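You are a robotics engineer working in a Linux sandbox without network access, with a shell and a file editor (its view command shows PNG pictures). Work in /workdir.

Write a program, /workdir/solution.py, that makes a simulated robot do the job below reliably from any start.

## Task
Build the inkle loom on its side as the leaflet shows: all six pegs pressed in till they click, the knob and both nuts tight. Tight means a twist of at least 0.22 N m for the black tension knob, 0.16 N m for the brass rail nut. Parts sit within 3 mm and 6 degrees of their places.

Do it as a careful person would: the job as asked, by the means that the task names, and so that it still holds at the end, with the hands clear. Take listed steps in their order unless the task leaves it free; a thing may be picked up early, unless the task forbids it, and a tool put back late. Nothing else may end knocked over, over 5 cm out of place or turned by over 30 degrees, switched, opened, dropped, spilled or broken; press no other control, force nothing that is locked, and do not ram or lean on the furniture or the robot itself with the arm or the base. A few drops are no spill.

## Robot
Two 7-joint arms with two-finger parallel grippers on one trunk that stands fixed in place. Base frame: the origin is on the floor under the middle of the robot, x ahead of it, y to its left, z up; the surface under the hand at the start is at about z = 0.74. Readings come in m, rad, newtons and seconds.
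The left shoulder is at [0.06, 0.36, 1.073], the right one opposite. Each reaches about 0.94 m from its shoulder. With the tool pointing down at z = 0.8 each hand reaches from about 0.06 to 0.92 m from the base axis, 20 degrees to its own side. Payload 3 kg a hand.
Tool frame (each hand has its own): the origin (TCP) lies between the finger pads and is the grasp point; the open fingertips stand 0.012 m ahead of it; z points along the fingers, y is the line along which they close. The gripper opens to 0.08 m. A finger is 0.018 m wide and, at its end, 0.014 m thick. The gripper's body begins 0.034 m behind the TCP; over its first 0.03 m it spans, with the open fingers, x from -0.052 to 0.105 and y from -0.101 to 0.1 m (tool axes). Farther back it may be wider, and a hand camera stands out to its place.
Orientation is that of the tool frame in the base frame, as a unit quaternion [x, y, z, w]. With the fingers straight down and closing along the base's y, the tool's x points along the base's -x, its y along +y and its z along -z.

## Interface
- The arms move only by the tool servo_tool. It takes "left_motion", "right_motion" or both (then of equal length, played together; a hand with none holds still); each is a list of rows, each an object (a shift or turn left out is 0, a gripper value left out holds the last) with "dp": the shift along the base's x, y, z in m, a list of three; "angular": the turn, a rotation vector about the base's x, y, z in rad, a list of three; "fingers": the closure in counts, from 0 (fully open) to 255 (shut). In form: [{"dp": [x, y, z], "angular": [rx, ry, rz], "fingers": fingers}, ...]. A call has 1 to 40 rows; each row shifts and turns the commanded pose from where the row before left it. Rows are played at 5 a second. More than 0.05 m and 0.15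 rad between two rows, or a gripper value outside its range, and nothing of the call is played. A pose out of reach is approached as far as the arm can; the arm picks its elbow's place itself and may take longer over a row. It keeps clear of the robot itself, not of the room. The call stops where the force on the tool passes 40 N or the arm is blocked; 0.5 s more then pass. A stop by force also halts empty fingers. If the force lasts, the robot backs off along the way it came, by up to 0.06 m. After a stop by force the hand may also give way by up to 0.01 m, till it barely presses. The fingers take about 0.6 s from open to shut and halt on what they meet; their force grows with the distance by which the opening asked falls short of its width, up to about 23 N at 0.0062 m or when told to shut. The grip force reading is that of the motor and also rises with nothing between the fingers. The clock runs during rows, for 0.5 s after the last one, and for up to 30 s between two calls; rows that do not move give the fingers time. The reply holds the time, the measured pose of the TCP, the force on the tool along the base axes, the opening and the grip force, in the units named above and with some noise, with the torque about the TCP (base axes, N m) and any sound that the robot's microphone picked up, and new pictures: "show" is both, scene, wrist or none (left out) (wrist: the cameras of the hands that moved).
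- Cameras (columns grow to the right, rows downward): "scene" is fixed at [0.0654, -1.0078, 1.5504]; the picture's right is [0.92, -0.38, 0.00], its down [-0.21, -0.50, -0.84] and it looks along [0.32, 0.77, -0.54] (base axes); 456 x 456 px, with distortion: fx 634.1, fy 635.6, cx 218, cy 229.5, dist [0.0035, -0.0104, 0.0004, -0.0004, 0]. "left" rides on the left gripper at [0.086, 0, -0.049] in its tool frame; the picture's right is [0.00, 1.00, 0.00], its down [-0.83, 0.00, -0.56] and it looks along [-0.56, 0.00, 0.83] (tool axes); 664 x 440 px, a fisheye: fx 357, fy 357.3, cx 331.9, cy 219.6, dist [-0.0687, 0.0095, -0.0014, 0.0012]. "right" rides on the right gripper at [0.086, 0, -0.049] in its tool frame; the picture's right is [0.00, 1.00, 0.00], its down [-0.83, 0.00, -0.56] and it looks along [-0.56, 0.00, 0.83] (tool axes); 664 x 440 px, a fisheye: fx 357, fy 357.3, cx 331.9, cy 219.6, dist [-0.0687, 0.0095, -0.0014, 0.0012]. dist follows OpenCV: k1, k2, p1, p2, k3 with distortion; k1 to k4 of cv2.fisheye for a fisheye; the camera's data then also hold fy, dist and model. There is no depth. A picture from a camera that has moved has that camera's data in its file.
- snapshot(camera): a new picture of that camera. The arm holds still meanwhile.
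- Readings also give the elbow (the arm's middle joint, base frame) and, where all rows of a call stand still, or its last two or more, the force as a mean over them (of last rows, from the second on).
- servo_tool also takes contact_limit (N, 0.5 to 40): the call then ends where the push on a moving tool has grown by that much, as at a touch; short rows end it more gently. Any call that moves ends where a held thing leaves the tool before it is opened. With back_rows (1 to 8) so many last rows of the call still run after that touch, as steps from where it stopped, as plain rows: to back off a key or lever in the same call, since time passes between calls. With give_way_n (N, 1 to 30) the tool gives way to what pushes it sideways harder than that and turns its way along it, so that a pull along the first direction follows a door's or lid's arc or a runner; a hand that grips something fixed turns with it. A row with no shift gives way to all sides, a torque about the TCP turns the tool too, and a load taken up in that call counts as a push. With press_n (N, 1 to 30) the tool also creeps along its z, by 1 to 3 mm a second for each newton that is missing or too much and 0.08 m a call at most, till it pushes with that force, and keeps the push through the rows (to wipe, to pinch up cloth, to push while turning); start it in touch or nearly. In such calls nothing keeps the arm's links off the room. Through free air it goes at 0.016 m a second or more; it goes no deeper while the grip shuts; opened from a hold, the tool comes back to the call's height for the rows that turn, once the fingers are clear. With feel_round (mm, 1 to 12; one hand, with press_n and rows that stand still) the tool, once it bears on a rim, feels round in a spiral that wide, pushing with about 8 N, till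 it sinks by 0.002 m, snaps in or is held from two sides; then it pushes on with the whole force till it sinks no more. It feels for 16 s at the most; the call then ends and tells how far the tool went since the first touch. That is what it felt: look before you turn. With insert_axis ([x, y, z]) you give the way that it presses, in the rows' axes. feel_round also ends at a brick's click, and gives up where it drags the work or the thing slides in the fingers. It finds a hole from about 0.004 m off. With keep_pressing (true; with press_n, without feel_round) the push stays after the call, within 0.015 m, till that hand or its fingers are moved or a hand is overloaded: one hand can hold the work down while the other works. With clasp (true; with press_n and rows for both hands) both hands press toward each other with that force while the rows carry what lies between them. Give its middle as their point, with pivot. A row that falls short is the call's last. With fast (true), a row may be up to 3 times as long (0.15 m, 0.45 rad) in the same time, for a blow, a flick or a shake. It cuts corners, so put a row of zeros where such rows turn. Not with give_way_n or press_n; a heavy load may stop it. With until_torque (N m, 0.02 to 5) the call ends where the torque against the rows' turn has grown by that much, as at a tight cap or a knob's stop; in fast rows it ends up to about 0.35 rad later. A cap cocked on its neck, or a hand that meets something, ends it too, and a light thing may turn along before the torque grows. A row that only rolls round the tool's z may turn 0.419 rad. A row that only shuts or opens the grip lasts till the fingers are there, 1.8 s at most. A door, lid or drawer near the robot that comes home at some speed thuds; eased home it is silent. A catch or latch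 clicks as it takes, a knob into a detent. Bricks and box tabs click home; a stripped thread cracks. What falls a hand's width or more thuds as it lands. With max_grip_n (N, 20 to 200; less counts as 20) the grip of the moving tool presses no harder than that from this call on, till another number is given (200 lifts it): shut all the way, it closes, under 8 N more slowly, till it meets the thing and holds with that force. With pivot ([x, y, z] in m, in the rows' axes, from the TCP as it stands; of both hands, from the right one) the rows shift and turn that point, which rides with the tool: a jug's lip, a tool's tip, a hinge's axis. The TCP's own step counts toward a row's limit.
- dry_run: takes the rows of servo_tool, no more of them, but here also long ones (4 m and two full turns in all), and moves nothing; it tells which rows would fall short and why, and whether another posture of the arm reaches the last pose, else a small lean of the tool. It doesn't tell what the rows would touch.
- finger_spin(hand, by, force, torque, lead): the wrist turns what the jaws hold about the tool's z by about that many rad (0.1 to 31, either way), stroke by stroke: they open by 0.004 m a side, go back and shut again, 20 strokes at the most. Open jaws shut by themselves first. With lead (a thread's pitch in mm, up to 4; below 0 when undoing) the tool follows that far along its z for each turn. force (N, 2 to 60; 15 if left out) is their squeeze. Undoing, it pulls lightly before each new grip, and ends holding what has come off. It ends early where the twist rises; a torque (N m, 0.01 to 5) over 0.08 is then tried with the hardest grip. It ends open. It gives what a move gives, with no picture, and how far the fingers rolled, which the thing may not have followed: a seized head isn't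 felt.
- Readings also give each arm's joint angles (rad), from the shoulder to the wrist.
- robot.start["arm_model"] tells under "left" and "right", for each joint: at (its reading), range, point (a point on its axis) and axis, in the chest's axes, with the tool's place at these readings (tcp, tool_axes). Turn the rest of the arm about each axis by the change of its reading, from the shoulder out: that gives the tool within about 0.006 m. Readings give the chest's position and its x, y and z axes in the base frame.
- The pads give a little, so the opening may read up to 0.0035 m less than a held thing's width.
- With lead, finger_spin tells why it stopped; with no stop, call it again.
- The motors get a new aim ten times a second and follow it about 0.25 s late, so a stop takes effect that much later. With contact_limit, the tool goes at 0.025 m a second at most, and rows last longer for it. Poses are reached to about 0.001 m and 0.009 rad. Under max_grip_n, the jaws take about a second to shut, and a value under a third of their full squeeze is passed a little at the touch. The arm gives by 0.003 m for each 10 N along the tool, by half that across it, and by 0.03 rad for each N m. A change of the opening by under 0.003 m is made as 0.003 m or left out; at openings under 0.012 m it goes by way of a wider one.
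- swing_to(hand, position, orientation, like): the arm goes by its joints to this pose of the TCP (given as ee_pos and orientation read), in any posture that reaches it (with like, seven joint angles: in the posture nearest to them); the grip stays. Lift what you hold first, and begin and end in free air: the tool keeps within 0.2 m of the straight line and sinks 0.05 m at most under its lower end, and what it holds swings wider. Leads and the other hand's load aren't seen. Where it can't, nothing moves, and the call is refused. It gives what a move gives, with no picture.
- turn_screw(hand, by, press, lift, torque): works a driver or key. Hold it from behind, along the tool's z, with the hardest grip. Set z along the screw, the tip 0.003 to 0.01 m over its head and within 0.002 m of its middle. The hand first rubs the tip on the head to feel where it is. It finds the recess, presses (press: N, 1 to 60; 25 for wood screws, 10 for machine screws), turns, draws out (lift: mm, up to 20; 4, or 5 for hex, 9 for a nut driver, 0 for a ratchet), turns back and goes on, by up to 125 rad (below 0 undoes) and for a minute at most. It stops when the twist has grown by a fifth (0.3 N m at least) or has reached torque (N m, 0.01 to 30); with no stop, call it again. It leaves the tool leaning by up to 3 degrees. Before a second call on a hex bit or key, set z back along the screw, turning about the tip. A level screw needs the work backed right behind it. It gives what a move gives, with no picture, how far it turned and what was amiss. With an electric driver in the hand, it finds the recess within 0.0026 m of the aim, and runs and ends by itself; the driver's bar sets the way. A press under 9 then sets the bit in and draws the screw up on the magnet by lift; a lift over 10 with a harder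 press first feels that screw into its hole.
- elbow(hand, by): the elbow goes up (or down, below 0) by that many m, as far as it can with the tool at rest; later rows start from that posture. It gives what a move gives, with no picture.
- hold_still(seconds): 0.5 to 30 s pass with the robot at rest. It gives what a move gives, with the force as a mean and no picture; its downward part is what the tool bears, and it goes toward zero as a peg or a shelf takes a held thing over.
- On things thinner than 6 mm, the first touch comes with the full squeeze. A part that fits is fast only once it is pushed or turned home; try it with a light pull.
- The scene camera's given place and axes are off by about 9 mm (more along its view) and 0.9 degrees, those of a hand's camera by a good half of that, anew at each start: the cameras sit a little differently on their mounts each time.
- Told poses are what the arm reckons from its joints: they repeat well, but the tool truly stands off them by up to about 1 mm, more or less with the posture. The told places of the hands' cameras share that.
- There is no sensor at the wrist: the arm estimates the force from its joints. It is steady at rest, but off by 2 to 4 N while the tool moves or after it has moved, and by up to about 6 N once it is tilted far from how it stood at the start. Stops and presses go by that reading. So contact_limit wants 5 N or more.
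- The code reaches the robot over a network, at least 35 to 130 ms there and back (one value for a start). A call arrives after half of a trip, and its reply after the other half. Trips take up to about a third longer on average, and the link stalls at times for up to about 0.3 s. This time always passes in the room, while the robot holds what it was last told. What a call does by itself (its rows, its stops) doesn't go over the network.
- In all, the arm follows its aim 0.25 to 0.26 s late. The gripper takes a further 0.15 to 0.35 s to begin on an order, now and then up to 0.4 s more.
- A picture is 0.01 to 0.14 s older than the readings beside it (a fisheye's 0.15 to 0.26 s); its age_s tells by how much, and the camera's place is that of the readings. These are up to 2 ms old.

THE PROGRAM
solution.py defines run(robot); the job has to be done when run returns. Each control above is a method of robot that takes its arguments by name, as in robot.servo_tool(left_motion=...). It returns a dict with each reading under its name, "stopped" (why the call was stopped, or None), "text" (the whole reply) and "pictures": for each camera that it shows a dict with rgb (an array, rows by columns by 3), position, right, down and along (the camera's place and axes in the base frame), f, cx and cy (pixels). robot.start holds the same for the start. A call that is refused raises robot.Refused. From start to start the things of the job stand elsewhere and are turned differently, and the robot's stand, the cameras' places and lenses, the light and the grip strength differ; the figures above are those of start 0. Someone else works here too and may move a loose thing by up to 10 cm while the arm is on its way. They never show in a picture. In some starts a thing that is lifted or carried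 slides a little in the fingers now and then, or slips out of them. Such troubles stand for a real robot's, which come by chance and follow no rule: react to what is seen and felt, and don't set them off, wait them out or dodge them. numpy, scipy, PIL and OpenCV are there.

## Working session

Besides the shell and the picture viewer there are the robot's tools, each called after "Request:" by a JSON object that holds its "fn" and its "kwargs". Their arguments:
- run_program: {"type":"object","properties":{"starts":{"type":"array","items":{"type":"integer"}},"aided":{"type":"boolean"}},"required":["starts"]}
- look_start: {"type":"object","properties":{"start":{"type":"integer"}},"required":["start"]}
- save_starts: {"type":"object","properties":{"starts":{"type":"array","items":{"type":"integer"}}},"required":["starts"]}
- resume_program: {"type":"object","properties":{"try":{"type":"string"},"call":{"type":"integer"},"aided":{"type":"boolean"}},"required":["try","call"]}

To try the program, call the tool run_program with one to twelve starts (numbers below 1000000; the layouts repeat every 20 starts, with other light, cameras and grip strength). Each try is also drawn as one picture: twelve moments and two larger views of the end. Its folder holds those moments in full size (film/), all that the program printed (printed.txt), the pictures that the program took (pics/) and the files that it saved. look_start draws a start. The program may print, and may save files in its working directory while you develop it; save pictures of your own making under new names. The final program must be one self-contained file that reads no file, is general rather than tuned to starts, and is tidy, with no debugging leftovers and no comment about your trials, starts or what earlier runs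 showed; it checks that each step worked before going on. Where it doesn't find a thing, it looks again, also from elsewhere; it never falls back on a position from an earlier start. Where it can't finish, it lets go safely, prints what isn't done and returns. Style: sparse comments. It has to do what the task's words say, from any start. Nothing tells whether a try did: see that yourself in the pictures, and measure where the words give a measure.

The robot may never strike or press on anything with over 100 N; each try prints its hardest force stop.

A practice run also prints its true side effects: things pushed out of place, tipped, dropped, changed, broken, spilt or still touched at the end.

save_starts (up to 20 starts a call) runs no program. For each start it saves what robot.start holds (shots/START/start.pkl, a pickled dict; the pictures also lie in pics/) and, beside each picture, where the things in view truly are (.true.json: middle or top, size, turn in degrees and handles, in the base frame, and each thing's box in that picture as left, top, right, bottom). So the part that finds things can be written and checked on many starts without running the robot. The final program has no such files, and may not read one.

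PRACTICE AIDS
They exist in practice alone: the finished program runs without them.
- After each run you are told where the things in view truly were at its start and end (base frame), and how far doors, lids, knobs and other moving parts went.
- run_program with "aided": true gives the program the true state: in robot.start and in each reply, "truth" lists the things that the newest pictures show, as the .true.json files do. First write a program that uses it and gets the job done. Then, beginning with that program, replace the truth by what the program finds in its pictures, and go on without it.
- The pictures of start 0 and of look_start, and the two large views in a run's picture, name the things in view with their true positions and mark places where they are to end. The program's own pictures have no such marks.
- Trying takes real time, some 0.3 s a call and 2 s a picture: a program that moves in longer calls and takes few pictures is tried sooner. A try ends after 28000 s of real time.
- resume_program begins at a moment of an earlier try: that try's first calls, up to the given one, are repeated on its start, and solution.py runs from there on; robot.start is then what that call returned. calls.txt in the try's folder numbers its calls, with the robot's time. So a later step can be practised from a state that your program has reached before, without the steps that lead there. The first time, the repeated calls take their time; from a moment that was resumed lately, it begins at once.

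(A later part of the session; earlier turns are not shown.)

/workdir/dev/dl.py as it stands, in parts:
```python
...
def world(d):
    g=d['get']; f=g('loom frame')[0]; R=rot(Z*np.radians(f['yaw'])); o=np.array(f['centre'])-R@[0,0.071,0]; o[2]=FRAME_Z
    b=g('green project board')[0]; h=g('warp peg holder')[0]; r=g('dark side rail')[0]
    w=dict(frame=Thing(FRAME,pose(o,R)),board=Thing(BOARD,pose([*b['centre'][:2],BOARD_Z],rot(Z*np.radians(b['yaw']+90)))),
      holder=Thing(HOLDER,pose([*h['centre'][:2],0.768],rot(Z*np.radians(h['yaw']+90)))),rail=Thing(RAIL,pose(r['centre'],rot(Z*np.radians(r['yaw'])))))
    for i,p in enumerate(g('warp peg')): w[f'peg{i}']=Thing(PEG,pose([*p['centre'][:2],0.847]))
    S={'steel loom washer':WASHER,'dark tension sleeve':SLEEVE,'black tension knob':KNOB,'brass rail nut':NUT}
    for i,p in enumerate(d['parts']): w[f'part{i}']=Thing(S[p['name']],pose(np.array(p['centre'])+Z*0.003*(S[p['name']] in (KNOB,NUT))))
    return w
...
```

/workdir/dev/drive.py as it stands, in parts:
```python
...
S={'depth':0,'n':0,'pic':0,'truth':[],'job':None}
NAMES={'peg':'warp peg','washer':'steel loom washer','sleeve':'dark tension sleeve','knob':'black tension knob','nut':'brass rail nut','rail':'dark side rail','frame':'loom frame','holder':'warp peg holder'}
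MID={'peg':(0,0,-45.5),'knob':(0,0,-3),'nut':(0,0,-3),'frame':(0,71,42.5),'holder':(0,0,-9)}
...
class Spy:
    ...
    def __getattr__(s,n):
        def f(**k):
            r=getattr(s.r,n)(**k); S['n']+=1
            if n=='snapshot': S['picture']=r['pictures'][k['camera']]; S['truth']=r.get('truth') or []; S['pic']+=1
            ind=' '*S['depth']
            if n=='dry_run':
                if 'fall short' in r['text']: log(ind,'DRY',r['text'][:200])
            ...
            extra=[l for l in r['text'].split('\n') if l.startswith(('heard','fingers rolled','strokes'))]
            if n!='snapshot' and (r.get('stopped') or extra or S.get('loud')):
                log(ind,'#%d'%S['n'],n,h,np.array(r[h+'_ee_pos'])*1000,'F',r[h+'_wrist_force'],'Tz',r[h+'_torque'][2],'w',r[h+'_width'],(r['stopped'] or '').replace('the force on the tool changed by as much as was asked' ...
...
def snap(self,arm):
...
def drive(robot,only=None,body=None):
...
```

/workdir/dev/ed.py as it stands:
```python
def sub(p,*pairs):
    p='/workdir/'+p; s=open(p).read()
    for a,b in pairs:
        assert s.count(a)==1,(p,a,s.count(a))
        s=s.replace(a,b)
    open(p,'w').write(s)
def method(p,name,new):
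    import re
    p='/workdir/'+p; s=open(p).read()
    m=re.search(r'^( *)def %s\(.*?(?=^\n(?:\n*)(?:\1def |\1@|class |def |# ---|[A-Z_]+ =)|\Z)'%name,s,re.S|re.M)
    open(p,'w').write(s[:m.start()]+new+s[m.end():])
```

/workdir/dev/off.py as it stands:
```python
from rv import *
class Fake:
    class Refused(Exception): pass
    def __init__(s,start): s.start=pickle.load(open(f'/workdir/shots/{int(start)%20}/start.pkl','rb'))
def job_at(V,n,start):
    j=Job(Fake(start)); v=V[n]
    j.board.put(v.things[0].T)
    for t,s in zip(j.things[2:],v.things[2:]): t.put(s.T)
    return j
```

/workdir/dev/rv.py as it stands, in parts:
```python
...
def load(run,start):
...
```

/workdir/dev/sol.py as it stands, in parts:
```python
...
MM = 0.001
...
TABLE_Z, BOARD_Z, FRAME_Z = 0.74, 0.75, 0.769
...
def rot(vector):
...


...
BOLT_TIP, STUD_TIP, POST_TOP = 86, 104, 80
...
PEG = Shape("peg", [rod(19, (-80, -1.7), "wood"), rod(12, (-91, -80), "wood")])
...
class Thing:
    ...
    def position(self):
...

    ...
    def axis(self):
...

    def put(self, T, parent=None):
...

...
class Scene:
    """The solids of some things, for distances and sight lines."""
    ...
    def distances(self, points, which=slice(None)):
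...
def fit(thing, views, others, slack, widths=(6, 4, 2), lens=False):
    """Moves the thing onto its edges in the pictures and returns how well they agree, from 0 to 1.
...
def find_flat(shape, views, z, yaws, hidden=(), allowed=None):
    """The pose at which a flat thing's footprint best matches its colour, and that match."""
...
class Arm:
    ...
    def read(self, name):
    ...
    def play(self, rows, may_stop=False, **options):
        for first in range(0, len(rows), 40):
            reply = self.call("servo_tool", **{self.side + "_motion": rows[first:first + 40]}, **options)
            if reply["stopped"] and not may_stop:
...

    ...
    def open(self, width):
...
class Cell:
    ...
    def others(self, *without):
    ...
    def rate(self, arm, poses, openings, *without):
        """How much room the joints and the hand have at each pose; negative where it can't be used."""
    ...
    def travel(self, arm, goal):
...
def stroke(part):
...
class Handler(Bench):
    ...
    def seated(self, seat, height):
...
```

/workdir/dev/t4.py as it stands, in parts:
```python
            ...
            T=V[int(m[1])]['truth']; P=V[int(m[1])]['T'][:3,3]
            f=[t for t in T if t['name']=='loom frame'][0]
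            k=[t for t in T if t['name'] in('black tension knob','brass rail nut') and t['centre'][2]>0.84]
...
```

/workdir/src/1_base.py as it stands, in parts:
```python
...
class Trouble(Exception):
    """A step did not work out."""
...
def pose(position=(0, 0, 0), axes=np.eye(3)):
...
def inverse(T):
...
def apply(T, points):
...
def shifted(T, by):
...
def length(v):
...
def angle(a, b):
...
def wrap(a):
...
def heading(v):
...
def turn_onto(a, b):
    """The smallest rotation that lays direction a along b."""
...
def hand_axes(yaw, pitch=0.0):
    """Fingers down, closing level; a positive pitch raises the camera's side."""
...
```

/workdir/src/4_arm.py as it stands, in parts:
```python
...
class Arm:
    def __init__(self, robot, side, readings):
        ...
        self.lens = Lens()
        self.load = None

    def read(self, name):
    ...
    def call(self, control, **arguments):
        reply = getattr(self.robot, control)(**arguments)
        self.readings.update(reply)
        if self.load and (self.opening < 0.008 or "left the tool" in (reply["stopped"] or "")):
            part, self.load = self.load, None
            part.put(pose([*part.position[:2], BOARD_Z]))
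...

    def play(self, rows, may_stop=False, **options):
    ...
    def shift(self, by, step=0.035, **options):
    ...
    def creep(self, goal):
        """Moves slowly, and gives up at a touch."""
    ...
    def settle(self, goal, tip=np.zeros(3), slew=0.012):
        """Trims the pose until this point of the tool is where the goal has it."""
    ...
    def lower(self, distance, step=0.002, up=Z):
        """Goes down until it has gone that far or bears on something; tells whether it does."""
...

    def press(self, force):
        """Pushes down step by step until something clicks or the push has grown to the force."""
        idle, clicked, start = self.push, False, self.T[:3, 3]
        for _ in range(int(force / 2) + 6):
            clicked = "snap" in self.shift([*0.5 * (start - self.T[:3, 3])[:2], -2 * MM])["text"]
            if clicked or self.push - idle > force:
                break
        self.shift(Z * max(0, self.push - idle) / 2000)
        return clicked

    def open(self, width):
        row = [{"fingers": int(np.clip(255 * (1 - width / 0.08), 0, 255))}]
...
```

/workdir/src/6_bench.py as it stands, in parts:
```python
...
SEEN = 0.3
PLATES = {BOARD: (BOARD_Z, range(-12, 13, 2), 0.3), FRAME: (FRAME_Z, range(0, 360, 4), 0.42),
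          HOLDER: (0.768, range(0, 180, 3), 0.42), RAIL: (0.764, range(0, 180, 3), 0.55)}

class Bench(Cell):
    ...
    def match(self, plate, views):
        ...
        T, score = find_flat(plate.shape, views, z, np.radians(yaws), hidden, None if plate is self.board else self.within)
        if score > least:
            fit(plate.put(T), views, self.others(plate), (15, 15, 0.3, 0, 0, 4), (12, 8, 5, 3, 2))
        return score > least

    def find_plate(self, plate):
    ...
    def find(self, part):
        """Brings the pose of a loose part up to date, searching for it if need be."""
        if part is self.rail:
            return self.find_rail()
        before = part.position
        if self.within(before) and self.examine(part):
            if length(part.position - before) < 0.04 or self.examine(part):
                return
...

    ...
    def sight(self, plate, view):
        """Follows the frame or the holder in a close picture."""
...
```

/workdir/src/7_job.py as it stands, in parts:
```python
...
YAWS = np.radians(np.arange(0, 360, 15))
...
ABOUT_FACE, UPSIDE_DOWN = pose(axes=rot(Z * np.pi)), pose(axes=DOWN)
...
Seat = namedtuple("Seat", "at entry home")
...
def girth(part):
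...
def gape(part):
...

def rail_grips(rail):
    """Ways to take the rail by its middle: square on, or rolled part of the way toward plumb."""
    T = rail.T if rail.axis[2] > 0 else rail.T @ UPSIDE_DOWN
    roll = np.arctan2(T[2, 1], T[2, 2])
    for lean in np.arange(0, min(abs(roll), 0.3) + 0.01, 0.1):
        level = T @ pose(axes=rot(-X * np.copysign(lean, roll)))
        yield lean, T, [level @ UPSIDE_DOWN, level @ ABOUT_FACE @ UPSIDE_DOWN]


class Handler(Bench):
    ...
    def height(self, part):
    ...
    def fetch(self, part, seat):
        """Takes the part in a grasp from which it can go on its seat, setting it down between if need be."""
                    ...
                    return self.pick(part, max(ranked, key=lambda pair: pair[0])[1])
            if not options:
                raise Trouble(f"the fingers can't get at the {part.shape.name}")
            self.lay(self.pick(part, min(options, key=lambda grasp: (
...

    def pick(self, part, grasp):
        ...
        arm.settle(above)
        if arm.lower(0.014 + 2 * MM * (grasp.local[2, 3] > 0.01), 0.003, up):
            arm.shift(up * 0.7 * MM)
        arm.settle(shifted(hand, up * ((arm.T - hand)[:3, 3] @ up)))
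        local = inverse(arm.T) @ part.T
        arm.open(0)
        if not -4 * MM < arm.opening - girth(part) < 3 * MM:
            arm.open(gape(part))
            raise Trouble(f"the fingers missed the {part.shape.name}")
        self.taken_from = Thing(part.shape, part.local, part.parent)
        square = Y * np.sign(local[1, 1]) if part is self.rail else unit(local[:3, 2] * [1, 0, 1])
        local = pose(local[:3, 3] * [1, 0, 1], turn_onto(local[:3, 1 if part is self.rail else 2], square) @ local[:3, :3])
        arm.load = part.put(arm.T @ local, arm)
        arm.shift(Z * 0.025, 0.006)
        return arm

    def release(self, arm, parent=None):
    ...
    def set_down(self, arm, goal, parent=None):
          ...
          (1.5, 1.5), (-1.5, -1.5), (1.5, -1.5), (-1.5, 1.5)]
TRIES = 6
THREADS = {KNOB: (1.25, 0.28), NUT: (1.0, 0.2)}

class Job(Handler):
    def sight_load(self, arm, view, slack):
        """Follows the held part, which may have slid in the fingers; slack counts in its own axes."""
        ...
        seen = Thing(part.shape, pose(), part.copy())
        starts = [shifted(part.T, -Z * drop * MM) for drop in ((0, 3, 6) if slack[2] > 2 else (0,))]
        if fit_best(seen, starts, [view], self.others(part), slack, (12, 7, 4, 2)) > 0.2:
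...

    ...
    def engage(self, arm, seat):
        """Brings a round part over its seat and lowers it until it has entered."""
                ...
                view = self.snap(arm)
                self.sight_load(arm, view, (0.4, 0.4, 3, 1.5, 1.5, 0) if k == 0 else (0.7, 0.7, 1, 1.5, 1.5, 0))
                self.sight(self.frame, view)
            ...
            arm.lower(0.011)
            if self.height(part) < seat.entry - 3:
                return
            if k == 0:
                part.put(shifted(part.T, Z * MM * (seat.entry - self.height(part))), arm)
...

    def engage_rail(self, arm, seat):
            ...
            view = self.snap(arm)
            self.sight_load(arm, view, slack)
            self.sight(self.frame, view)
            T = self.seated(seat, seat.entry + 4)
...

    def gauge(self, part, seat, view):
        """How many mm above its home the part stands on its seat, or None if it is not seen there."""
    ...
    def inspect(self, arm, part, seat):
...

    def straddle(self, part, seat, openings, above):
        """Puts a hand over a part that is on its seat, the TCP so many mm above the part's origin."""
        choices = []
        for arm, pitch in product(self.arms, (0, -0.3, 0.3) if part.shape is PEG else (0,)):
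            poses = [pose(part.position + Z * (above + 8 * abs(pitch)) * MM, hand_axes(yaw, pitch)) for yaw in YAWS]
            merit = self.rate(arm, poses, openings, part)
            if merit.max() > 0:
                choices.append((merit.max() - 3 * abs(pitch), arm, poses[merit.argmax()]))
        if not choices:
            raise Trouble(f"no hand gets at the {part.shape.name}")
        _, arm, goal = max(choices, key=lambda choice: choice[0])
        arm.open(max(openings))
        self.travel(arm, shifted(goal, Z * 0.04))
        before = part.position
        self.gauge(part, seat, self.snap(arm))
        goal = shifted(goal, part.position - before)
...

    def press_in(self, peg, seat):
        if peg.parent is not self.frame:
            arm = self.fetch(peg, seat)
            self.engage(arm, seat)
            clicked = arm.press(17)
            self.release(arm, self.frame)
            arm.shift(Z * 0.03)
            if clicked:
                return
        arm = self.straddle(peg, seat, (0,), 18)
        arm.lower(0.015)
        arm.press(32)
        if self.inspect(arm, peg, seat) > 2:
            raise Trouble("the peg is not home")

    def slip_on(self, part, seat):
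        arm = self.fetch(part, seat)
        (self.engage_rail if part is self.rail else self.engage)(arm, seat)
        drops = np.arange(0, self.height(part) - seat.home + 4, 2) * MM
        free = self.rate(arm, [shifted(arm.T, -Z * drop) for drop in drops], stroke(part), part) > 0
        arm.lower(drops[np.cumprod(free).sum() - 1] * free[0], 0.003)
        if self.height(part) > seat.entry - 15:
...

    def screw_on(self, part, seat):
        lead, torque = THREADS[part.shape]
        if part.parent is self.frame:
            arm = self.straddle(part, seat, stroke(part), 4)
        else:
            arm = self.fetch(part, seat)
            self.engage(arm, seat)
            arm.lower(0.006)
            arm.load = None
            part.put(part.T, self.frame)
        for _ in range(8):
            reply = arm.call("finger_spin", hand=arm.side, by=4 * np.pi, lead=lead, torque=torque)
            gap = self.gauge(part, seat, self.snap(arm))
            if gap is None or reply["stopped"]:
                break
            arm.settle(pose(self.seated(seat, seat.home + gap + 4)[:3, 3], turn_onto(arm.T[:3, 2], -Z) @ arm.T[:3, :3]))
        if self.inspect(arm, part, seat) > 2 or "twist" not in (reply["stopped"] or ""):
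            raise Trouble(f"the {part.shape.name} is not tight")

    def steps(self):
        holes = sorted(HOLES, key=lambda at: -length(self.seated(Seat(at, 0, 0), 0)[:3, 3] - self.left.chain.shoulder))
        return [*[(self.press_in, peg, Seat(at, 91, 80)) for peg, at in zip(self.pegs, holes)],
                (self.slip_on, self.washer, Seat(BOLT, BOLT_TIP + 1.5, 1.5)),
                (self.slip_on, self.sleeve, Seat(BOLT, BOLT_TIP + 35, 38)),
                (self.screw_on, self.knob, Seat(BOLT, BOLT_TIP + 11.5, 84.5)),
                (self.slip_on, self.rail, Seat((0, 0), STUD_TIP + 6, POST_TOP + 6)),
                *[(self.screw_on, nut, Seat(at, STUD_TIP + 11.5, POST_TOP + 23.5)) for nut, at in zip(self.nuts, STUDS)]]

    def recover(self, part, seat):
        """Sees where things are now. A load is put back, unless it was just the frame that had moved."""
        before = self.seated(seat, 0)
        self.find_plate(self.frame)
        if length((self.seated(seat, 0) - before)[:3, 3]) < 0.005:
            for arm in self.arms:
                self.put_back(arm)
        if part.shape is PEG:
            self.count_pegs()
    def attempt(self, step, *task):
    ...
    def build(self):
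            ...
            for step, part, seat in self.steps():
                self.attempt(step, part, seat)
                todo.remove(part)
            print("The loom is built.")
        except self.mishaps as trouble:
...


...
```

```bash
cd /workdir && grep -n "peg is not home" runs/021_start8/log.txt; awk '/^press_in/{n++} n>=1' runs/021_start8/log.txt | grep -v " q \|fit \(holder\|frame\)" | sed 's/servo_tool //' | cut -c1-140 | grep -B42 -m1 "peg is not home"
```

```text
162: TROUBLE the peg is not home [#347 p33]
205: TROUBLE the peg is not home [#398 p39]
   #266 left [390.6 -40.  850.2] F [-0.4, 1.1, -1.5] Tz 0.12 w 0.0176 stopped in row 3 (left hand): touch
 press 17 [#267 p28 t309]
   #268 left [390.8 -40.2 849.1] F [-3.3, 1.7, 6.2] Tz 0.2 w 0.0176 
   #269 left [390.9 -40.  848.2] F [-4.6, 1.0, 7.4] Tz 0.25 w 0.0176 
   #270 left [391.3 -40.5 847.4] F [-3.3, 2.8, 13.1] Tz 0.21 w 0.0176 
   #271 left [391.  -40.5 845.2] F [-2.4, 1.4, 11.5] Tz 0.25 w 0.0176 
   #272 left [391.  -40.5 843.4] F [-1.6, 2.6, 12.1] Tz 0.28 w 0.0176  heard: snap
   #273 left [390.9 -40.3 843.4] F [-0.2, 0.4, 4.5] Tz 0.28 w 0.0176 
  -> True
press_in peg (-35, 82) [#275 p28 t316]
 fetch peg (-35, 82) [#275 p28 t316]
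  pick peg left yaw3.14 pitch-0.00 lean0.00 local[-0. -0. -6.] m0.25 [#275 p28 t316]
   fit peg q0.47 moved [-0.1 -0.3  0.2] turn [0. 0. 0.] err[0.7 1.5 0.4] tilt 0.2/0 p30
 engage left (-35, 82) [#303 p30 t345]
  fit_best peg q0.58 moved [-0.3  0.5 -2.9] turn [2.8 0.4] err[-0.2  0.3 -2.4] tilt 2.8/1 p31
   #314 left [474.2  59.6 853.6] F [-2.1, -0.7, 2.2] Tz 0.22 w 0.0178 stopped in row 6 (left hand): touch
   #315 left [474.2  59.5 853.6] F [-2.0, -0.3, 1.9] Tz 0.16 w 0.0178 stopped in row 2 (left hand): touch
 press 17 [#315 p31 t361]
   #316 left [474.3  59.4 853.6] F [-3.2, 0.7, 7.2] Tz 0.15 w 0.0178 
   #317 left [474.5  59.1 853.6] F [-4.4, 1.8, 12.2] Tz 0.18 w 0.0178 
   #318 left [475.   58.5 853.5] F [-5.1, 3.4, 16.1] Tz 0.18 w 0.0178 
   #319 left [474.9  58.6 853.5] F [-4.4, 2.7, 20.6] Tz 0.16 w 0.0178 
   #320 left [473.9  59.9 854.3] F [-1.0, 1.4, 0.6] Tz 0.12 w 0.0178 
  -> False
 straddle peg (-35, 82) 18 [#322 p31 t367]
  gauge peg (-35, 82) [#332 p32 t383]
   fit_best peg q0.50 moved [81.8 35.4 82.8] turn [3.3 1.1] err[-1.5  0.3 -6.4] tilt 3.5/3 p32
   -> 2.775
  #336 right [472.8  61.4 865.5] F [0.8, 1.5, -1.0] Tz -0.05 w 0.0 stopped in row 5 (right hand): touch
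  #337 right [473.   61.2 865.4] F [1.3, 2.2, -0.5] Tz -0.13 w 0.0 stopped in row 4 (right hand): touch
 press 32 [#337 p32 t390]
   #338 right [472.6  61.4 865.4] F [1.9, 1.6, 2.6] Tz -0.11 w 0.0 
   #339 right [473.6  61.9 865.3] F [0.5, 0.6, 7.6] Tz 0.08 w 0.0 
   #340 right [473.8  62.  864.8] F [0.3, -0.2, 10.6] Tz 0.05 w 0.0 
   #341 right [473.2  61.2 864.5] F [1.2, 0.2, 12.7] Tz 0.01 w 0.0 
   #342 right [473.8  61.5 861.9] F [1.3, 1.5, 12.3] Tz 0.08 w 0.0 
   #343 right [473.1  61.6 860.9] F [1.8, 0.4, 14.7] Tz 0.07 w 0.0  heard: snap
   #344 right [471.4  60.2 860.8] F [1.0, 1.3, -0.1] Tz -0.06 w 0.0 
  -> True
 gauge peg (-35, 82) [#347 p33 t399]
  fit_best peg q0.31 moved [81.7 33.9 87.4] turn [ 2. -0.] err[-1.7  0.6  8.2] tilt 2.1/3 p33
  -> 7.375
 TROUBLE the peg is not home [#347 p33]
```

```bash
cd /workdir/dev && python3 rv.py next 21:8:31,33 21:2:87 21:14:69 && python3 - <<'E'
import pickle
for s in (1,2,4,5,6,7,8,11,14,16):
    d=pickle.load(open(f'../runs/021_start{s}/views.pkl','rb'))
    T=[v['truth'] for v in d['views'] if sum(t['name']=='warp peg' and t['centre'][2]>0.8015 for t in v['truth'])==6]
    print(s,[(t['tilt'],int(t['centre'][2]*1000+.5)) for t in T[0] if t['name']=='warp peg'],[t['tilt'] for t in T[-1] if t['name']=='warp peg'])
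print([t for t in T[0] if t['name']=='warp peg'][0])
E
```

```text
1 [(1, 803), (0, 803), (0, 803), (0, 802), (1, 836), (1, 803)] [1, 0, 0, 0, 0, 1]
2 [(0, 803), (0, 803), (1, 804), (0, 803), (0, 837), (0, 804)] [0, 0, 0, 0, 0, 0]
4 [(1, 803), (0, 803), (0, 803), (0, 803), (0, 836), (0, 803)] [0, 0, 0, 0, 0, 0]
5 [(0, 803), (0, 802), (0, 803), (0, 803), (0, 837), (1, 803)] [0, 0, 0, 0, 0, 0]
6 [(0, 803), (0, 803), (1, 803), (0, 803), (1, 837), (0, 803)] [0, 0, 0, 0, 0, 0]
7 [(0, 803), (1, 803), (0, 803), (0, 803), (0, 837), (0, 803)] [0, 0, 0, 0, 0, 0]
8 [(0, 803), (0, 803), (3, 803), (0, 803), (1, 838), (1, 803)] [0, 0, 1, 0, 0, 0]
11 [(0, 803), (0, 803), (0, 803), (0, 803), (0, 834), (0, 803)] [0, 0, 0, 0, 0, 0]
14 [(0, 803), (0, 802), (1, 803), (0, 803), (1, 837), (0, 803)] [0, 0, 0, 0, 0, 0]
16 [(1, 803), (0, 803), (1, 803), (1, 803), (0, 836), (0, 803)] [0, 0, 0, 0, 0, 0]
{'name': 'warp peg', 'centre': [0.64, -0.034, 0.803], 'size': [0.019, 0.019, 0.091], 'yaw': -89.0, 'tilt': 1, 'foot_top_z': [0.757, 0.848]}
```

View /workdir/dev/a.png

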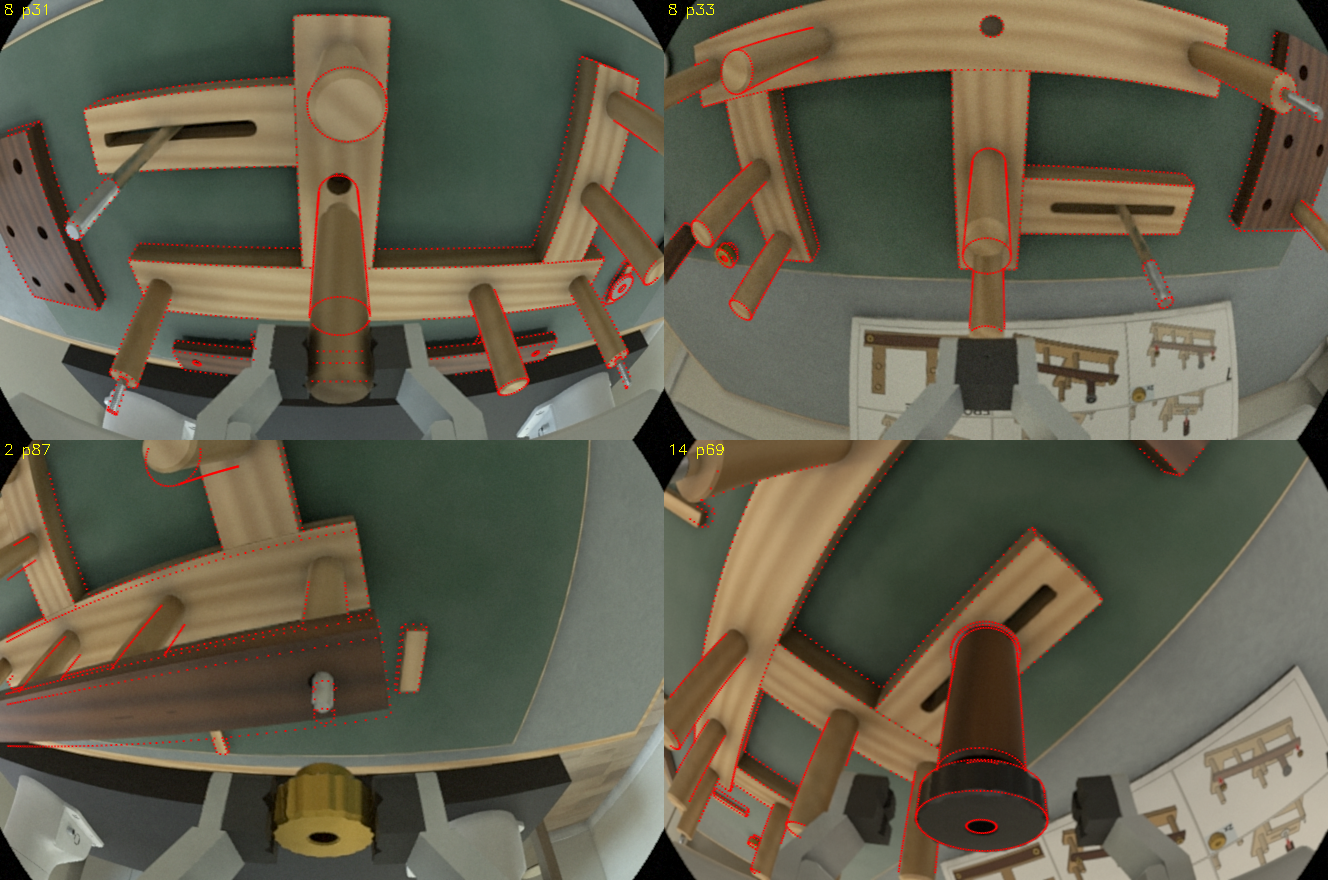

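```bash
cd /workdir && grep -v " q \|recognise" runs/021_start2/log.txt | sed 's/servo_tool //' | cut -c1-140 | awk '/p8[3-8]|p11[0-9]/' | head -34; grep -A1 calibrate runs/021_start2/log.txt
```

```text
  pick nut right yaw3.14 pitch0.00 lean0.00 local[0. 0. 4.] m0.27 [#881 p84 t1418]
   fit nut q0.81 moved [ 0.   0.3 -0.2] turn [-0.  0.  0.] err[ 0.1 -0.6  0.1] tilt 0.0/0 p86
 engage right (160, 0) [#908 p86 t1449]
  fit_best nut q0.67 moved [-0.7 -0.5  0.5] turn [0.6 0.6] err[-0.8 -0.6 -0.4] tilt 0.9/0 p87
  fit frame q0.37 moved [ 1.7 -0.3 -0.2] turn [-0.  0.  1.] err[-3.  -0.3 -1.1] tilt 0.0/0 p87
  TROUBLE the frame is not where it was [#914 p87]
recover nut (160, 0) [#914 p87 t1454]
 find_plate frame [#914 p87 t1454]
  match frame [#922 p88 t1469]
   fit frame q0.57 moved [ 0.8 -1.7 -0. ] turn [-0.   0.   0.3] err[-1.4 -1.  -0.5] tilt 0.0/0 p88
 set_down right [#922 p88 t1469]
screw_on nut (160, 0) [#939 p88 t1498]
 fetch nut (160, 0) [#939 p88 t1498]
  find nut [#939 p88 t1498]
   examine nut [#939 p88 t1498]
   fit nut q0.80 moved [0.1 0.  0.2] turn [-0.  0. -0.] err[ 0.2 -0.6  0.4] tilt 0.0/0 p110
 engage right (160, 0) [#1174 p110 t1822]
  fit_best nut q0.67 moved [-0.6 -1.   0.2] turn [0.9 0.3] err[-1.4 -0.8 -0.3] tilt 1.0/1 p111
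  fit frame q0.36 moved [-1.4 -0.8 -0.7] turn [-0.   0.   0.9] err[-3.1 -0.5 -1.3] tilt 0.0/0 p111
  TROUBLE the frame is not where it was [#1180 p111]
recover nut (160, 0) [#1180 p111 t1828]
 find_plate frame [#1180 p111 t1828]
  match frame [#1188 p112 t1841]
  match frame [#1193 p113 t1845]
  match frame [#1201 p114 t1856]
   fit frame q0.45 moved [0.6 5.1 0.1] turn [-0.  -0.   0.4] err[-1.5  5.9 -0.4] tilt 0.0/0 p114
screw_on nut (160, 0) [#1201 p114 t1856]
 fetch nut (160, 0) [#1201 p114 t1856]
 engage right (160, 0) [#1201 p114 t1856]
  fit_best nut q0.65 moved [-0.3 -1.7 -0.6] turn [-0.2 -0.5] err[ 1.2 -0.3 -0.7] tilt 0.5/1 p115
  fit frame q0.55 moved [ 0.9 -6.8  0.1] turn [-0. -0. -0.] err[-0.7 -0.9 -0.3] tilt 0.0/0 p115
 gauge nut (160, 0) [#1213 p116 t1918]
  fit frame q0.51 moved [-0.8  0.1  0.3] turn [-0.   0.  -0.3] err[-0.5 -0.1 -0. ] tilt 0.0/0 p116
  fit_best nut q0.62 moved [  28.7 -157.5  106.8] turn [-0.8 -0.1] err[ 0.3 -0.   0.3] tilt 0.8/0 p116
 calibrate right [#13 p2 t12]
  fit frame q0.64 moved [12.3 -0.5  0.1] turn [0.  0.  0.1] err[-0.6 -0.3 -0.2] tilt 0.0/0 p7
--
 calibrate left [#48 p8 t51]
  fit frame q0.62 moved [-0.5  0.2 -0.7] turn [-0.  0.  0.] err[-1.1 -0.1 -0.9] tilt 0.0/0 p13
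```

```bash
cd /workdir && python3 - <<'E'
import re,glob
for f in sorted(glob.glob('runs/021_start*/log.txt')):
    L=open(f).read().split('\n'); out=[]
    for i,l in enumerate(L):
        if l.startswith(' engage '):
            blk=[]
            for x in L[i+1:]:
                if not x.startswith('  '): break
                blk.append(x)
            fb=[x for x in blk if 'fit_best' in x]
            if not fb: continue
            m=re.search(r'fit_best (\w+) q([\d.]+) moved \[(.*?)\] turn \[(.*?)\] err\[(.*?)\] tilt (\S+)',fb[0])
            t=[re.search(r'\[(.*?)\]',x)[1].split()[2] for x in blk if 'touch' in x]
            out.append('%s dz%s e%s %s n%d t%s'%(m[1][:2],m[3].split()[2],m[5].split()[2],m[6],len(fb),t[-1] if t else '-'))
    print(f[14:-8],' | '.join(out))
E
```

```text
1 pe dz0.4 e-0.2 0.3/0 n1 t848.5 | pe dz0.5 e-0.3 0.8/0 n1 t847.5 | pe dz0.3 e-0.3 0.7/1 n1 t849. | pe dz-0.3 e-0.3 0.7/1 n1 t849.2 | pe dz0.4 e-0.2 0.5/0 n1 t849.3 | pe dz0.3 e-0.1 0.2/1 n1 t850.1
11 pe dz1.1 e0.9 0.5/1 n1 t849.2 | pe dz1. e0.3 0.7/1 n1 t849.4 | pe dz1.1 e0.4 0.9/1 n1 t849.3 | pe dz-0.6 e-1.5 0.5/0 n1 t849.3 | pe dz0.6 e-0.2 0.7/1 n1 t849.7 | pe dz-1.6 e0.7 0.6/0 n1 t851. | wa dz0.8 e-0.6 2.6/0 n1 t- | sl dz0.4 e-1.1 1.6/1 n1 t832.3 | kn dz0.5 e-1. 0.6/0 n1 t863.4
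14 pe dz-0. e0.5 0.3/0 n1 t849.8 | pe dz-0.5 e0.1 0.5/0 n1 t- | pe dz2. e1.4 0.7/1 n1 t849. | pe dz0.2 e-0.1 0.7/0 n1 t849.6 | pe dz0.3 e0. 0.8/0 n1 t849. | pe dz-0.1 e-0.4 0.5/1 n1 t- | wa dz0.3 e0.2 1.9/2 n1 t- | sl dz0.9 e0.3 1.5/1 n1 t832.9 | kn dz0.3 e-0.1 0.4/0 n1 t865.1
16 pe dz0.4 e-0.5 1.0/1 n1 t849.1 | pe dz-0.1 e-0.4 1.0/1 n1 t- | pe dz0.9 e0.4 0.6/1 n1 t- | pe dz-0.1 e-0.1 0.7/1 n1 t847.6 | pe dz0.1 e0.2 0.7/1 n1 t850. | pe dz0.7 e0.4 0.6/0 n1 t849. | wa dz-2.1 e1.2 6.2/5 n1 t- | sl dz1.6 e1.1 1.6/0 n1 t833.5 | kn dz0.8 e0.4 0.6/0 n1 t864.9 | nu dz0.8 e0.7 0.8/0 n1 t882.5 | nu dz0.3 e-0.8 0.8/0 n1 t882.2
2 pe dz0.3 e0.7 0.4/0 n1 t848.4 | pe dz0.5 e-0. 1.1/1 n1 t848.9 | pe dz1.8 e2.3 0.1/0 n1 t849.9 | pe dz0.3 e-0.3 0.7/0 n1 t849.9 | pe dz1.6 e0. 0.4/0 n1 t- | pe dz0.7 e0.5 0.5/0 n1 t848.7 | wa dz-1.2 e-0.7 4.6/5 n2 t865.7 | sl dz0.3 e-0.8 1.1/1 n1 t833.5 | kn dz0.2 e-0.1 0.2/0 n1 t865.1 | nu dz-0. e0.1 1.1/1 n1 t882.1 | nu dz0.5 e-0.4 0.9/0 n1 t- | nu dz-0.1 e0.1 0.7/0 n1 t- | nu dz0.4 e-0.3 1.6/1 n1 t- | nu dz0.1 e-0.2 0.9/1 n1 t- | nu dz0.2 e-0.3 1.0/1 n1 t- | nu dz-0.6 e-0.7 0.5/1 n1 t882.8
4 pe dz-0.1 e0.8 1.1/1 n1 t851.1 | pe dz0.5 e0.7 0.6/1 n1 t849.2 | pe dz1. e1.2 1.1/1 n2 t847.8 | pe dz0.8 e1.6 1.1/1 n1 t849. | pe dz0.8 e1. 0.6/1 n1 t848.7 | pe dz0.3 e0.3 0.5/0 n1 t847.9 | wa dz-0.7 e0.2 0.7/0 n1 t- | sl dz1.3 e2.2 2.2/0 n1 t845. | kn dz0.6 e-0.1 0.7/0 n1 t864.5
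5 pe dz0.8 e0.2 0.9/1 n1 t849.2 | pe dz-0.3 e0.3 0.7/0 n1 t- | pe dz0.6 e0.2 0.1/0 n1 t849.7 | pe dz0.6 e0.2 0.7/0 n1 t849.5 | pe dz1.2 e1.1 0.6/1 n1 t- | pe dz0.9 e0.8 0.6/0 n1 t848.2 | wa dz0.2 e-0.1 0.4/0 n1 t- | sl dz0.4 e0.1 2.1/0 n2 t833. | kn dz0.8 e0.4 1.0/0 n1 t865.3
6 pe dz1. e0.2 0.8/0 n1 t848.6 | pe dz-1.2 e-0.3 0.6/0 n1 t848.7 | pe dz0.2 e0.4 0.4/0 n2 t848.1 | pe dz-2.1 e0.3 0.5/0 n2 t850.4 | pe dz-0.6 e0.4 0.4/0 n1 t850. | pe dz1.1 e-0.1 0.9/1 n1 t- | wa dz0.8 e-0.8 2.3/2 n1 t- | sl dz-0. e-1. 1.1/1 n1 t833.3 | kn dz-0.3 e-0.5 0.5/0 n1 t864.5 | nu dz0.2 e-0.6 0.5/0 n1 t881.5 | nu dz-1.4 e-0.9 1.9/1 n1 t882.5
7 pe dz1.6 e1.6 0.4/1 n1 t847.8 | pe dz0.9 e0.5 1.2/1 n1 t849.6 | pe dz2.4 e1.9 0.3/0 n1 t848. | pe dz0.7 e0.8 0.8/0 n1 t849.1 | pe dz1. e0.5 1.0/0 n1 t848.8 | pe dz1.5 e1.7 0.6/0 n1 t847.3 | wa dz1.1 e0.9 2.4/4 n1 t- | sl dz0. e-1.9 1.4/0 n1 t832.4 | kn dz-0. e-0.4 0.4/0 n1 t865.2
8 pe dz0.8 e0.9 0.5/1 n1 t848.9 | pe dz-0.5 e0.3 1.0/0 n1 t849.5 | pe dz-1.8 e1. 0.4/1 n1 t851.1 | pe dz0.3 e1.9 1.1/0 n1 t850.2 | pe dz-2.9 e-2.4 2.8/1 n1 t853.6 | pe dz0.8 e0.9 0.8/1 n1 t851.2 | wa dz0.9 e1.9 1.3/0 n1 t- | sl dz0.6 e0. 1.5/0 n1 t832.9 | kn dz0. e0.2 0.7/0 n1 t864.9
```

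```bash
cd /workdir/dev && cat > t5.py <<'E'
from off import *
for s in range(20):
    if not os.path.exists(f'/workdir/shots/{s}/start.pkl'): continue
    T={}
    for f in glob.glob(f'/workdir/shots/{s}/**/*.true.json',recursive=True):
        import json
        d=json.load(open(f)); d=d if isinstance(d,list) else d.get('things',d)
        for t in d: T[t['name']]=t
    j=Job(Fake(s)); f=T['loom frame']; R=rot(Z*np.radians(f['yaw'])); o=np.array(f['centre'])-R@[0,0.071,0]; o[2]=FRAME_Z
    j.frame.put(pose(o,R)); b=T['green project board']; j.board.put(pose([*b['centre'][:2],BOARD_Z],rot(Z*np.radians(b['yaw']+90))))
    h=T['warp peg holder']; j.holder.put(pose([*h['centre'][:2],0.768],rot(Z*np.radians(h['yaw']+90))))
    r=T['dark side rail']; R=rot(Z*np.radians(r['yaw'])); roll=np.radians(r['tilt'])*(r['tilt']>8)
    R=min([R@rot(X*roll),R@rot(-X*roll)],key=lambda R:R[0,2]); j.rail.put(pose(r['centre'],R))
    for p,at in zip(j.pegs,HOLES): p.put(j.seated(Seat(at,0,0),80),j.frame)
    for p,h in ((j.sleeve,38),(j.knob,84.5)): p.put(j.seated(Seat(BOLT,0,0),h),j.frame)
    ok=[]
    for off in range(-120,121,5):
        hands=[j.rail.T@pose([off*MM,0,l])@A@UPSIDE_DOWN for A in (np.eye(4),ABOUT_FACE) for l in (0.004,0.007)]
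        if max(j.rate(a,hands,stroke(j.rail),j.rail).max() for a in j.arms)>0: ok.append(off)
    print(s,apply(inverse(j.frame.T),j.rail.position)[:2]*1000,r['tilt'],'best',min(ok,key=abs,default=None),'|',*ok[:14])
E
python3 t5.py
```

```text
0 [-44. 210.] 0 best -60 | -120 -115 -110 -105 -100 -95 -90 -85 -80 -75 -70 -65 -60
1 [ -0. -95.] 0 best 15 | -110 -105 -100 -95 -90 -85 15
2 [-190.506 -113.422] 31 best None |
3 [ -70.313 -108.656] 2 best -55 | -60 -55 60 65 70 75 80 85 90 95 100 105 110 115
4 [ 128. -115.] 2 best 0 | -120 -115 -110 -105 -100 -95 -90 -85 -80 -75 -70 -65 -60 -55
5 [-51. -71.] 0 best 40 | -60 40 45 50 55 60 65
6 [  0.631 279.021] 22 best None |
7 [ -0.102 -95.027] 0 best 15 | -110 -105 -100 -95 -90 -85 15
8 [  0.897 -95.01 ] 0 best 10 | -115 -110 -105 -100 -95 -90 -85 10 15 110
9 [249.597 278.601] 2 best 40 | -120 -115 -110 -105 -100 -95 -90 -85 -80 -75 -70 40 45 50
10 [  43.416 -114.016] 0 best -5 | -120 -115 -110 -105 -100 -95 -90 -85 -80 -75 -70 -65 -60 -55
11 [ -62.191 -102.984] 35 best None |
12 [246.667 297.363] 20 best None |
13 [ -0. -95.] 0 best 15 | -110 -105 -100 -95 -90 -85 15
14 [ 236.403 -137.158] 26 best None |
15 [ -40.258 -115.326] 0 best -40 | -75 -70 -65 -60 -55 -50 -45 -40 40 45 50 55 60 65
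16 [229.365 297.671] 2 best 0 | -120 -115 -110 -105 -100 -95 -90 -85 -80 -75 -70 -65 -60 -55
17 [  0.796 -95.073] 0 best 10 | -115 -110 -105 -100 -95 -90 -85 10 15 110
18 [ -1.202 -95.143] 0 best 15 | -110 -105 -100 -95 -90 -85 -80 15 20 115
19 [ 24. -89.] 0 best 20 | 20 25 120
```

```bash
cd /workdir/dev && cat > t6.py <<'E'
from off import *
R={}
for s in '1 2 4 5 6 7 8 11 14 16'.split():
    V=load(21,s); ns=[n for n,v in V.items() if v.fingers.T[2,3]>1.04]
    ns=ns[:3]+ns[3:][::-1][:8:2]
    for n in ns:
        v=V[n]; j=job_at(V,n+1 if n+1 in V else n,s)
        for p in j.things[5:]:
            if p.position[2]>0.765 and length(p.position-j.frame.position)<0.22 and Scene([j.frame]).distances(p.position[None]).min()<0.09: p.put(p.T,j.frame)
        if n<20: j=job_at(V,20,s)
        for plate,name in ((j.frame,'loom frame'),(j.holder,'warp peg holder'),(j.rail,'dark side rail'),(j.board,'')):
            if plate is j.rail and plate.position[2]>0.8: continue
            z,yaws,least=PLATES[plate.shape]; T0=plate.T
            T,sc=find_flat(plate.shape,[v],z,np.radians(yaws),[j.holder] if plate is j.rail else [],None if plate is j.board else j.within)
            q=fit(plate.put(T),[v],j.others(plate),(15,15,0.3,0,0,4),(12,8,5,3,2)); e=length((plate.position-T0[:3,3])[:2])*1000
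            plate.put(T0); R.setdefault(plate.shape.name,[]).append((e,sc,q,s,n))
for k,L in R.items():
    good=[x for x in L if x[0]<12]; bad=[x for x in L if x[0]>=12]
    print(k,len(good),len(bad)); print(' good q',*['%.2f/%.2f(%d)'%(x[2],x[1],x[0]) for x in sorted(good,key=lambda x:x[2])[:12]]); print(' bad q',*['%.2f/%.2f(%d,%s:%d)'%(x[2],x[1],x[0],x[3],x[4]) for x in sorted(bad,key=lambda x:-x[2])[:10]])
E
time python3 t6.py
```

```text
frame 65 0
 good q 0.45/0.56(0) 0.54/0.40(0) 0.55/0.61(0) 0.55/0.61(0) 0.55/0.61(0) 0.56/0.67(0) 0.56/0.56(0) 0.56/0.43(0) 0.57/0.66(0) 0.57/0.66(0) 0.57/0.56(0) 0.57/0.66(0)
 bad q
holder 52 13
 good q 0.65/0.58(0) 0.69/0.58(0) 0.69/0.58(0) 0.73/0.61(1) 0.73/0.57(2) 0.75/0.62(0) 0.77/0.68(2) 0.77/0.61(1) 0.78/0.65(1) 0.78/0.63(1) 0.80/0.66(2) 0.81/0.67(1)
 bad q 0.60/0.34(488,14:43) 0.56/0.36(490,14:2) 0.52/0.34(467,6:2) 0.48/0.35(556,4:2) 0.44/0.35(330,2:2) 0.40/0.35(466,6:45) 0.31/0.41(392,2:114) 0.24/0.34(412,11:2) 0.21/0.52(431,7:2) 0.21/0.26(135,16:2)
rail 55 4
 good q 0.37/0.84(0) 0.37/0.83(11) 0.38/0.84(8) 0.40/0.81(0) 0.41/0.77(0) 0.42/0.80(8) 0.43/0.83(0) 0.43/0.81(0) 0.43/0.81(1) 0.43/0.79(8) 0.46/0.88(1) 0.47/0.79(0)
 bad q 0.57/0.68(20,4:14) 0.52/0.35(24,16:2) 0.28/0.60(175,2:2) 0.21/0.44(110,2:1)
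board 65 0
 good q 0.67/0.53(1) 0.69/0.47(3) 0.70/0.48(0) 0.71/0.41(0) 0.72/0.48(2) 0.73/0.48(3) 0.73/0.48(3) 0.76/0.53(0) 0.76/0.44(0) 0.76/0.44(0) 0.77/0.40(1) 0.77/0.53(1)
 bad q
real	2m13.158s
user	2m9.906s
sys	0m1.275s
```

```bash
cd /workdir && python3 - <<'E'
import sys; sys.path.insert(0,'dev')
from ed import *
sub('src/6_bench.py',('range(0, 360, 4), 0.42)','range(0, 360, 4), 0.3)'),('range(0, 180, 3), 0.42)','range(0, 180, 3), 0.47)'),('range(0, 180, 3), 0.55)','range(0, 180, 3), 0.6)'),
('''        if score > least:
            fit(plate.put(T), views, self.others(plate), (15, 15, 0.3, 0, 0, 4), (12, 8, 5, 3, 2))
        return score > least
''','''        before = plate.T
        found = score > least and fit(plate.put(T), views, self.others(plate), (15, 15, 0.3, 0, 0, 4), (12, 8, 5, 3, 2)) > SEEN
        if not found:
            plate.put(before)
        return found
'''))
method('src/6_bench.py','sight','''    def sight(self, plate, view, *guesses):
        """Follows the frame or the holder in a close picture."""
        before, trials = plate.T, []
        for T in (before, *guesses):
            trials.append((fit(plate.put(T), [view], self.others(plate), (4, 4, 0.5, 0, 0, 2), (12, 7, 4, 2)), plate.T))
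        score, T = max(trials, key=lambda trial: trial[0])
        plate.put(T if score > SEEN else before)
        if score <= SEEN:
            raise Trouble(f"the {plate.shape.name} is not where it was")
''')
sub('src/4_arm.py',('        self.load = None\n','        self.load, self.clicks = None, 0\n'),
('''        self.readings.update(reply)
''','''        self.readings.update(reply)
        self.clicks += "snap" in reply["text"]
'''))
method('src/4_arm.py','press','''    def press(self, force):
        """Pushes down step by step until something clicks or the push has grown to the force. Tells how far it sank."""
        idle, clicks, start = self.push, self.clicks, self.T[:3, 3]
        for _ in range(int(force / 2) + 6):
            self.shift([*0.5 * (start - self.T[:3, 3])[:2], -2 * MM])
            if self.clicks > clicks or self.push - idle > force:
                break
        sunk = start[2] - self.T[2, 3]
        self.shift(Z * max(0, self.push - idle) / 2000)
        return sunk
''')
method('src/7_job.py','rail_grips','''def rail_grips(rail):
    """Ways to take the rail square on; how far off its middle stands for the lean."""
    T = rail.T if rail.axis[2] > 0 else rail.T @ UPSIDE_DOWN
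    for offset in np.arange(0, 125, 5) * MM:
        yield offset, T, [T @ turn @ pose(side * offset * X) @ UPSIDE_DOWN for turn in (pose(), ABOUT_FACE) for side in (-1, 1)]
''')
sub('src/7_job.py',
('''            if not options:
                raise''','''            if not options or part is self.rail:
                raise'''),
('''        if part is self.rail:
            rest = self.board.T @ pose([-0.13, 0, 0.013], rot(Z * np.pi / 2))
            poses = [rest @ inverse(part.local), rest @ ABOUT_FACE @ inverse(part.local)]
            return self.set_down(arm, poses[self.rate(arm, poses, stroke(part)).argmax()])
''',''),
('''        if arm.lower(0.014 + 2 * MM * (grasp.local[2, 3] > 0.01), 0.003, up):
            arm.shift(up * 0.7 * MM)
        arm.settle(shifted(hand, up * ((arm.T - hand)[:3, 3] @ up)))
        local = inverse(arm.T) @ part.T
        arm.open(0)
        if not -4 * MM < arm.opening - girth(part) < 3 * MM:
            arm.open(gape(part))
            raise Trouble(f"the fingers missed the {part.shape.name}")
''','''        if arm.lower(0.014 + 2 * MM * (grasp.local[2, 3] > 0.01), 0.003, up):
            hand = shifted(hand, up * ((arm.T - hand)[:3, 3] @ up + 0.7 * MM))
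        for _ in range(3):
            arm.settle(hand)
            local = inverse(arm.T) @ part.T
            arm.open(0)
            excess = arm.opening - girth(part)
            if -4 * MM < excess < 2.5 * MM:
                break
            arm.open(gape(part))
            hand = shifted(hand, up * np.copysign(MM, excess))
        else:
            raise Trouble(f"the fingers missed the {part.shape.name}")
'''),
('''    def sight_load(self, arm, view, slack):''','''    def sight_load(self, arm, view, slack, drops=(0,)):'''),
('for drop in ((0, 3, 6) if slack[2] > 2 else (0,))]','for drop in drops]'),
('''self.sight_load(arm, view, (0.4, 0.4, 3, 1.5, 1.5, 0) if k == 0 else (0.7, 0.7, 1, 1.5, 1.5, 0))''',
 '''self.sight_load(arm, view, (0.4 + 0.3 * k, 0.4 + 0.3 * k, 0.8, 1.5, 1.5, 0), SLIDES if k == 0 else (0,))'''),
('''            if self.height(part) < seat.entry - 3:
                return
            if k == 0:''','''            if self.height(part) < seat.entry - 4 or (part.shape is PEG and arm.press(9) > MM):
                return
            if k == 0:'''),
('''            self.sight_load(arm, view, slack)
''','''            self.sight_load(arm, view, slack, SLIDES)
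'''),
('TRIES = 6\n','SLIDES = (0, 2.5, 5, 7.5)\nTRIES = 6\n'),
)
method('src/7_job.py','straddle','''    def straddle(self, part, seat, openings, above):
        """Puts a hand over a part that is on its seat, the TCP so many mm above the part's origin."""
        poses = [pose(part.position + Z * above * MM, hand_axes(yaw)) for yaw in YAWS]
        merit, arm = max(((self.rate(arm, poses, openings, part), arm) for arm in self.arms), key=lambda pair: pair[0].max())
        if merit.max() < 0:
            raise Trouble(f"no hand gets at the {part.shape.name}")
        goal = poses[merit.argmax()]
        arm.open(max(openings))
        self.travel(arm, shifted(goal, Z * 0.04))
        self.gauge(part, seat, self.snap(arm))
        goal[:2, 3] = part.position[:2]
        arm.creep(goal)
        arm.settle(goal)
        return arm
''')
method('src/7_job.py','press_in','''    def press_in(self, peg, seat):
        """Presses a peg home in the grip or, if that does not make it click, with the fingertips."""
        clicks = self.left.clicks + self.right.clicks
        if peg.parent is not self.frame:
            arm = self.fetch(peg, seat)
            self.engage(arm, seat)
            if self.left.clicks + self.right.clicks == clicks:
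                arm.press(17)
            self.release(arm, self.frame)
            arm.shift(Z * 0.03)
        if self.left.clicks + self.right.clicks == clicks:
            arm = self.straddle(peg, seat, (0,), 20)
            if not arm.lower(0.012 + (self.height(peg) - seat.home) * MM):
                peg.put(pose([*peg.position[:2], BOARD_Z]))
                raise Trouble("the peg is not in its hole")
            arm.press(32)
            gap = arm.T[2, 3] - 0.012 - self.seated(seat, seat.home)[2, 3]
            arm.shift(Z * 0.03)
            if self.left.clicks + self.right.clicks == clicks and gap > 1.5 * MM:
                raise Trouble("the peg is not home")
''')
method('src/7_job.py','screw_on','''    def screw_on(self, part, seat):
        lead, torque = THREADS[part.shape]
        if part.parent is self.frame:
            arm = self.straddle(part, seat, stroke(part), 4)
        else:
            arm = self.fetch(part, seat)
            self.engage(arm, seat)
            arm.lower(0.006)
            arm.load = None
            part.put(part.T, self.frame)
        for _ in range(8):
            stopped = arm.call("finger_spin", hand=arm.side, by=4 * np.pi, lead=lead, torque=torque)["stopped"]
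            gap = self.gauge(part, seat, self.snap(arm))
            if gap is None:
                break
            arm.settle(pose(self.seated(seat, seat.home + gap + 4)[:3, 3], turn_onto(arm.T[:3, 2], -Z) @ arm.T[:3, :3]))
            if stopped and gap < 1.5:
                self.tighten(arm, part, seat)
                if self.inspect(arm, part, seat) < 2:
                    return
                break
        self.inspect(arm, part, seat)
        raise Trouble(f"the {part.shape.name} is not tight")

    def tighten(self, arm, part, seat):
        """Turns on with the hardest grip until the frame turns along or the fingers must have slipped."""
        centre, start = self.seated(seat, 0)[:3, 3], heading(self.frame.T[:3, 0])
        roll = pose(centre) @ pose(axes=rot(-Z * 0.08)) @ pose(-centre)
        arm.open(0)
        for _ in range(8):
            arm.play([{"angular": [0, 0, -0.02]}] * 4)
            self.sight(self.frame, self.snap(arm), roll @ self.frame.T)
            if abs(wrap(heading(self.frame.T[:3, 0]) - start)) > 0.04:
                break
        arm.open(gape(part))
''')
sub('src/7_job.py',('''                self.attempt(step, part, seat)
''','''                self.attempt(step, part, seat)
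                part.put(self.seated(seat, seat.home), self.frame)
'''))
sub('dev/drive.py',("if n!='snapshot' and (r.get('stopped')","shut=k.get(h+'_motion',[{}])[0].get('fingers')==255\n            if n!='snapshot' and (shut or r.get('stopped')"))
E
./build.sh; cd dev; cat > t7.py <<'E'
from off import *
for s in '4 5 7 8 11 14'.split():
    V=load(21,s); j=job_at(V,max(V),s); t=time.time()
    j.pick=lambda part,g:print(s,g.arm.side,g.lean,g.local[:3,3]*1000,round(g.merit,2),'roll',np.degrees(angle(j.rail.axis,Z)).round(),time.time()-t)
    j.find=lambda p:None
    try: j.fetch(j.rail,Seat((0, 0), STUD_TIP + 6, POST_TOP + 6))
    except Trouble as e: print(s,e)
E
python3 t7.py
```

```text
4 right 0.04 [40.24  -0.     6.996] -0.07 roll 2.0 2.1982614994049072
5 left 0.035 [-35.005   0.      7.   ] -0.31 roll 2.0 2.5719220638275146
7 right 0.01 [-9.994  0.     4.   ] -0.09 roll 2.0 0.688079833984375
8 right 0.005 [5.005 0.    4.   ] -0.15 roll 0.0 0.40039801597595215
11 the fingers can't get at the rail
14 right 0.0 [-0.  0.  4.] 0.23 roll 0.0 0.09539222717285156
```

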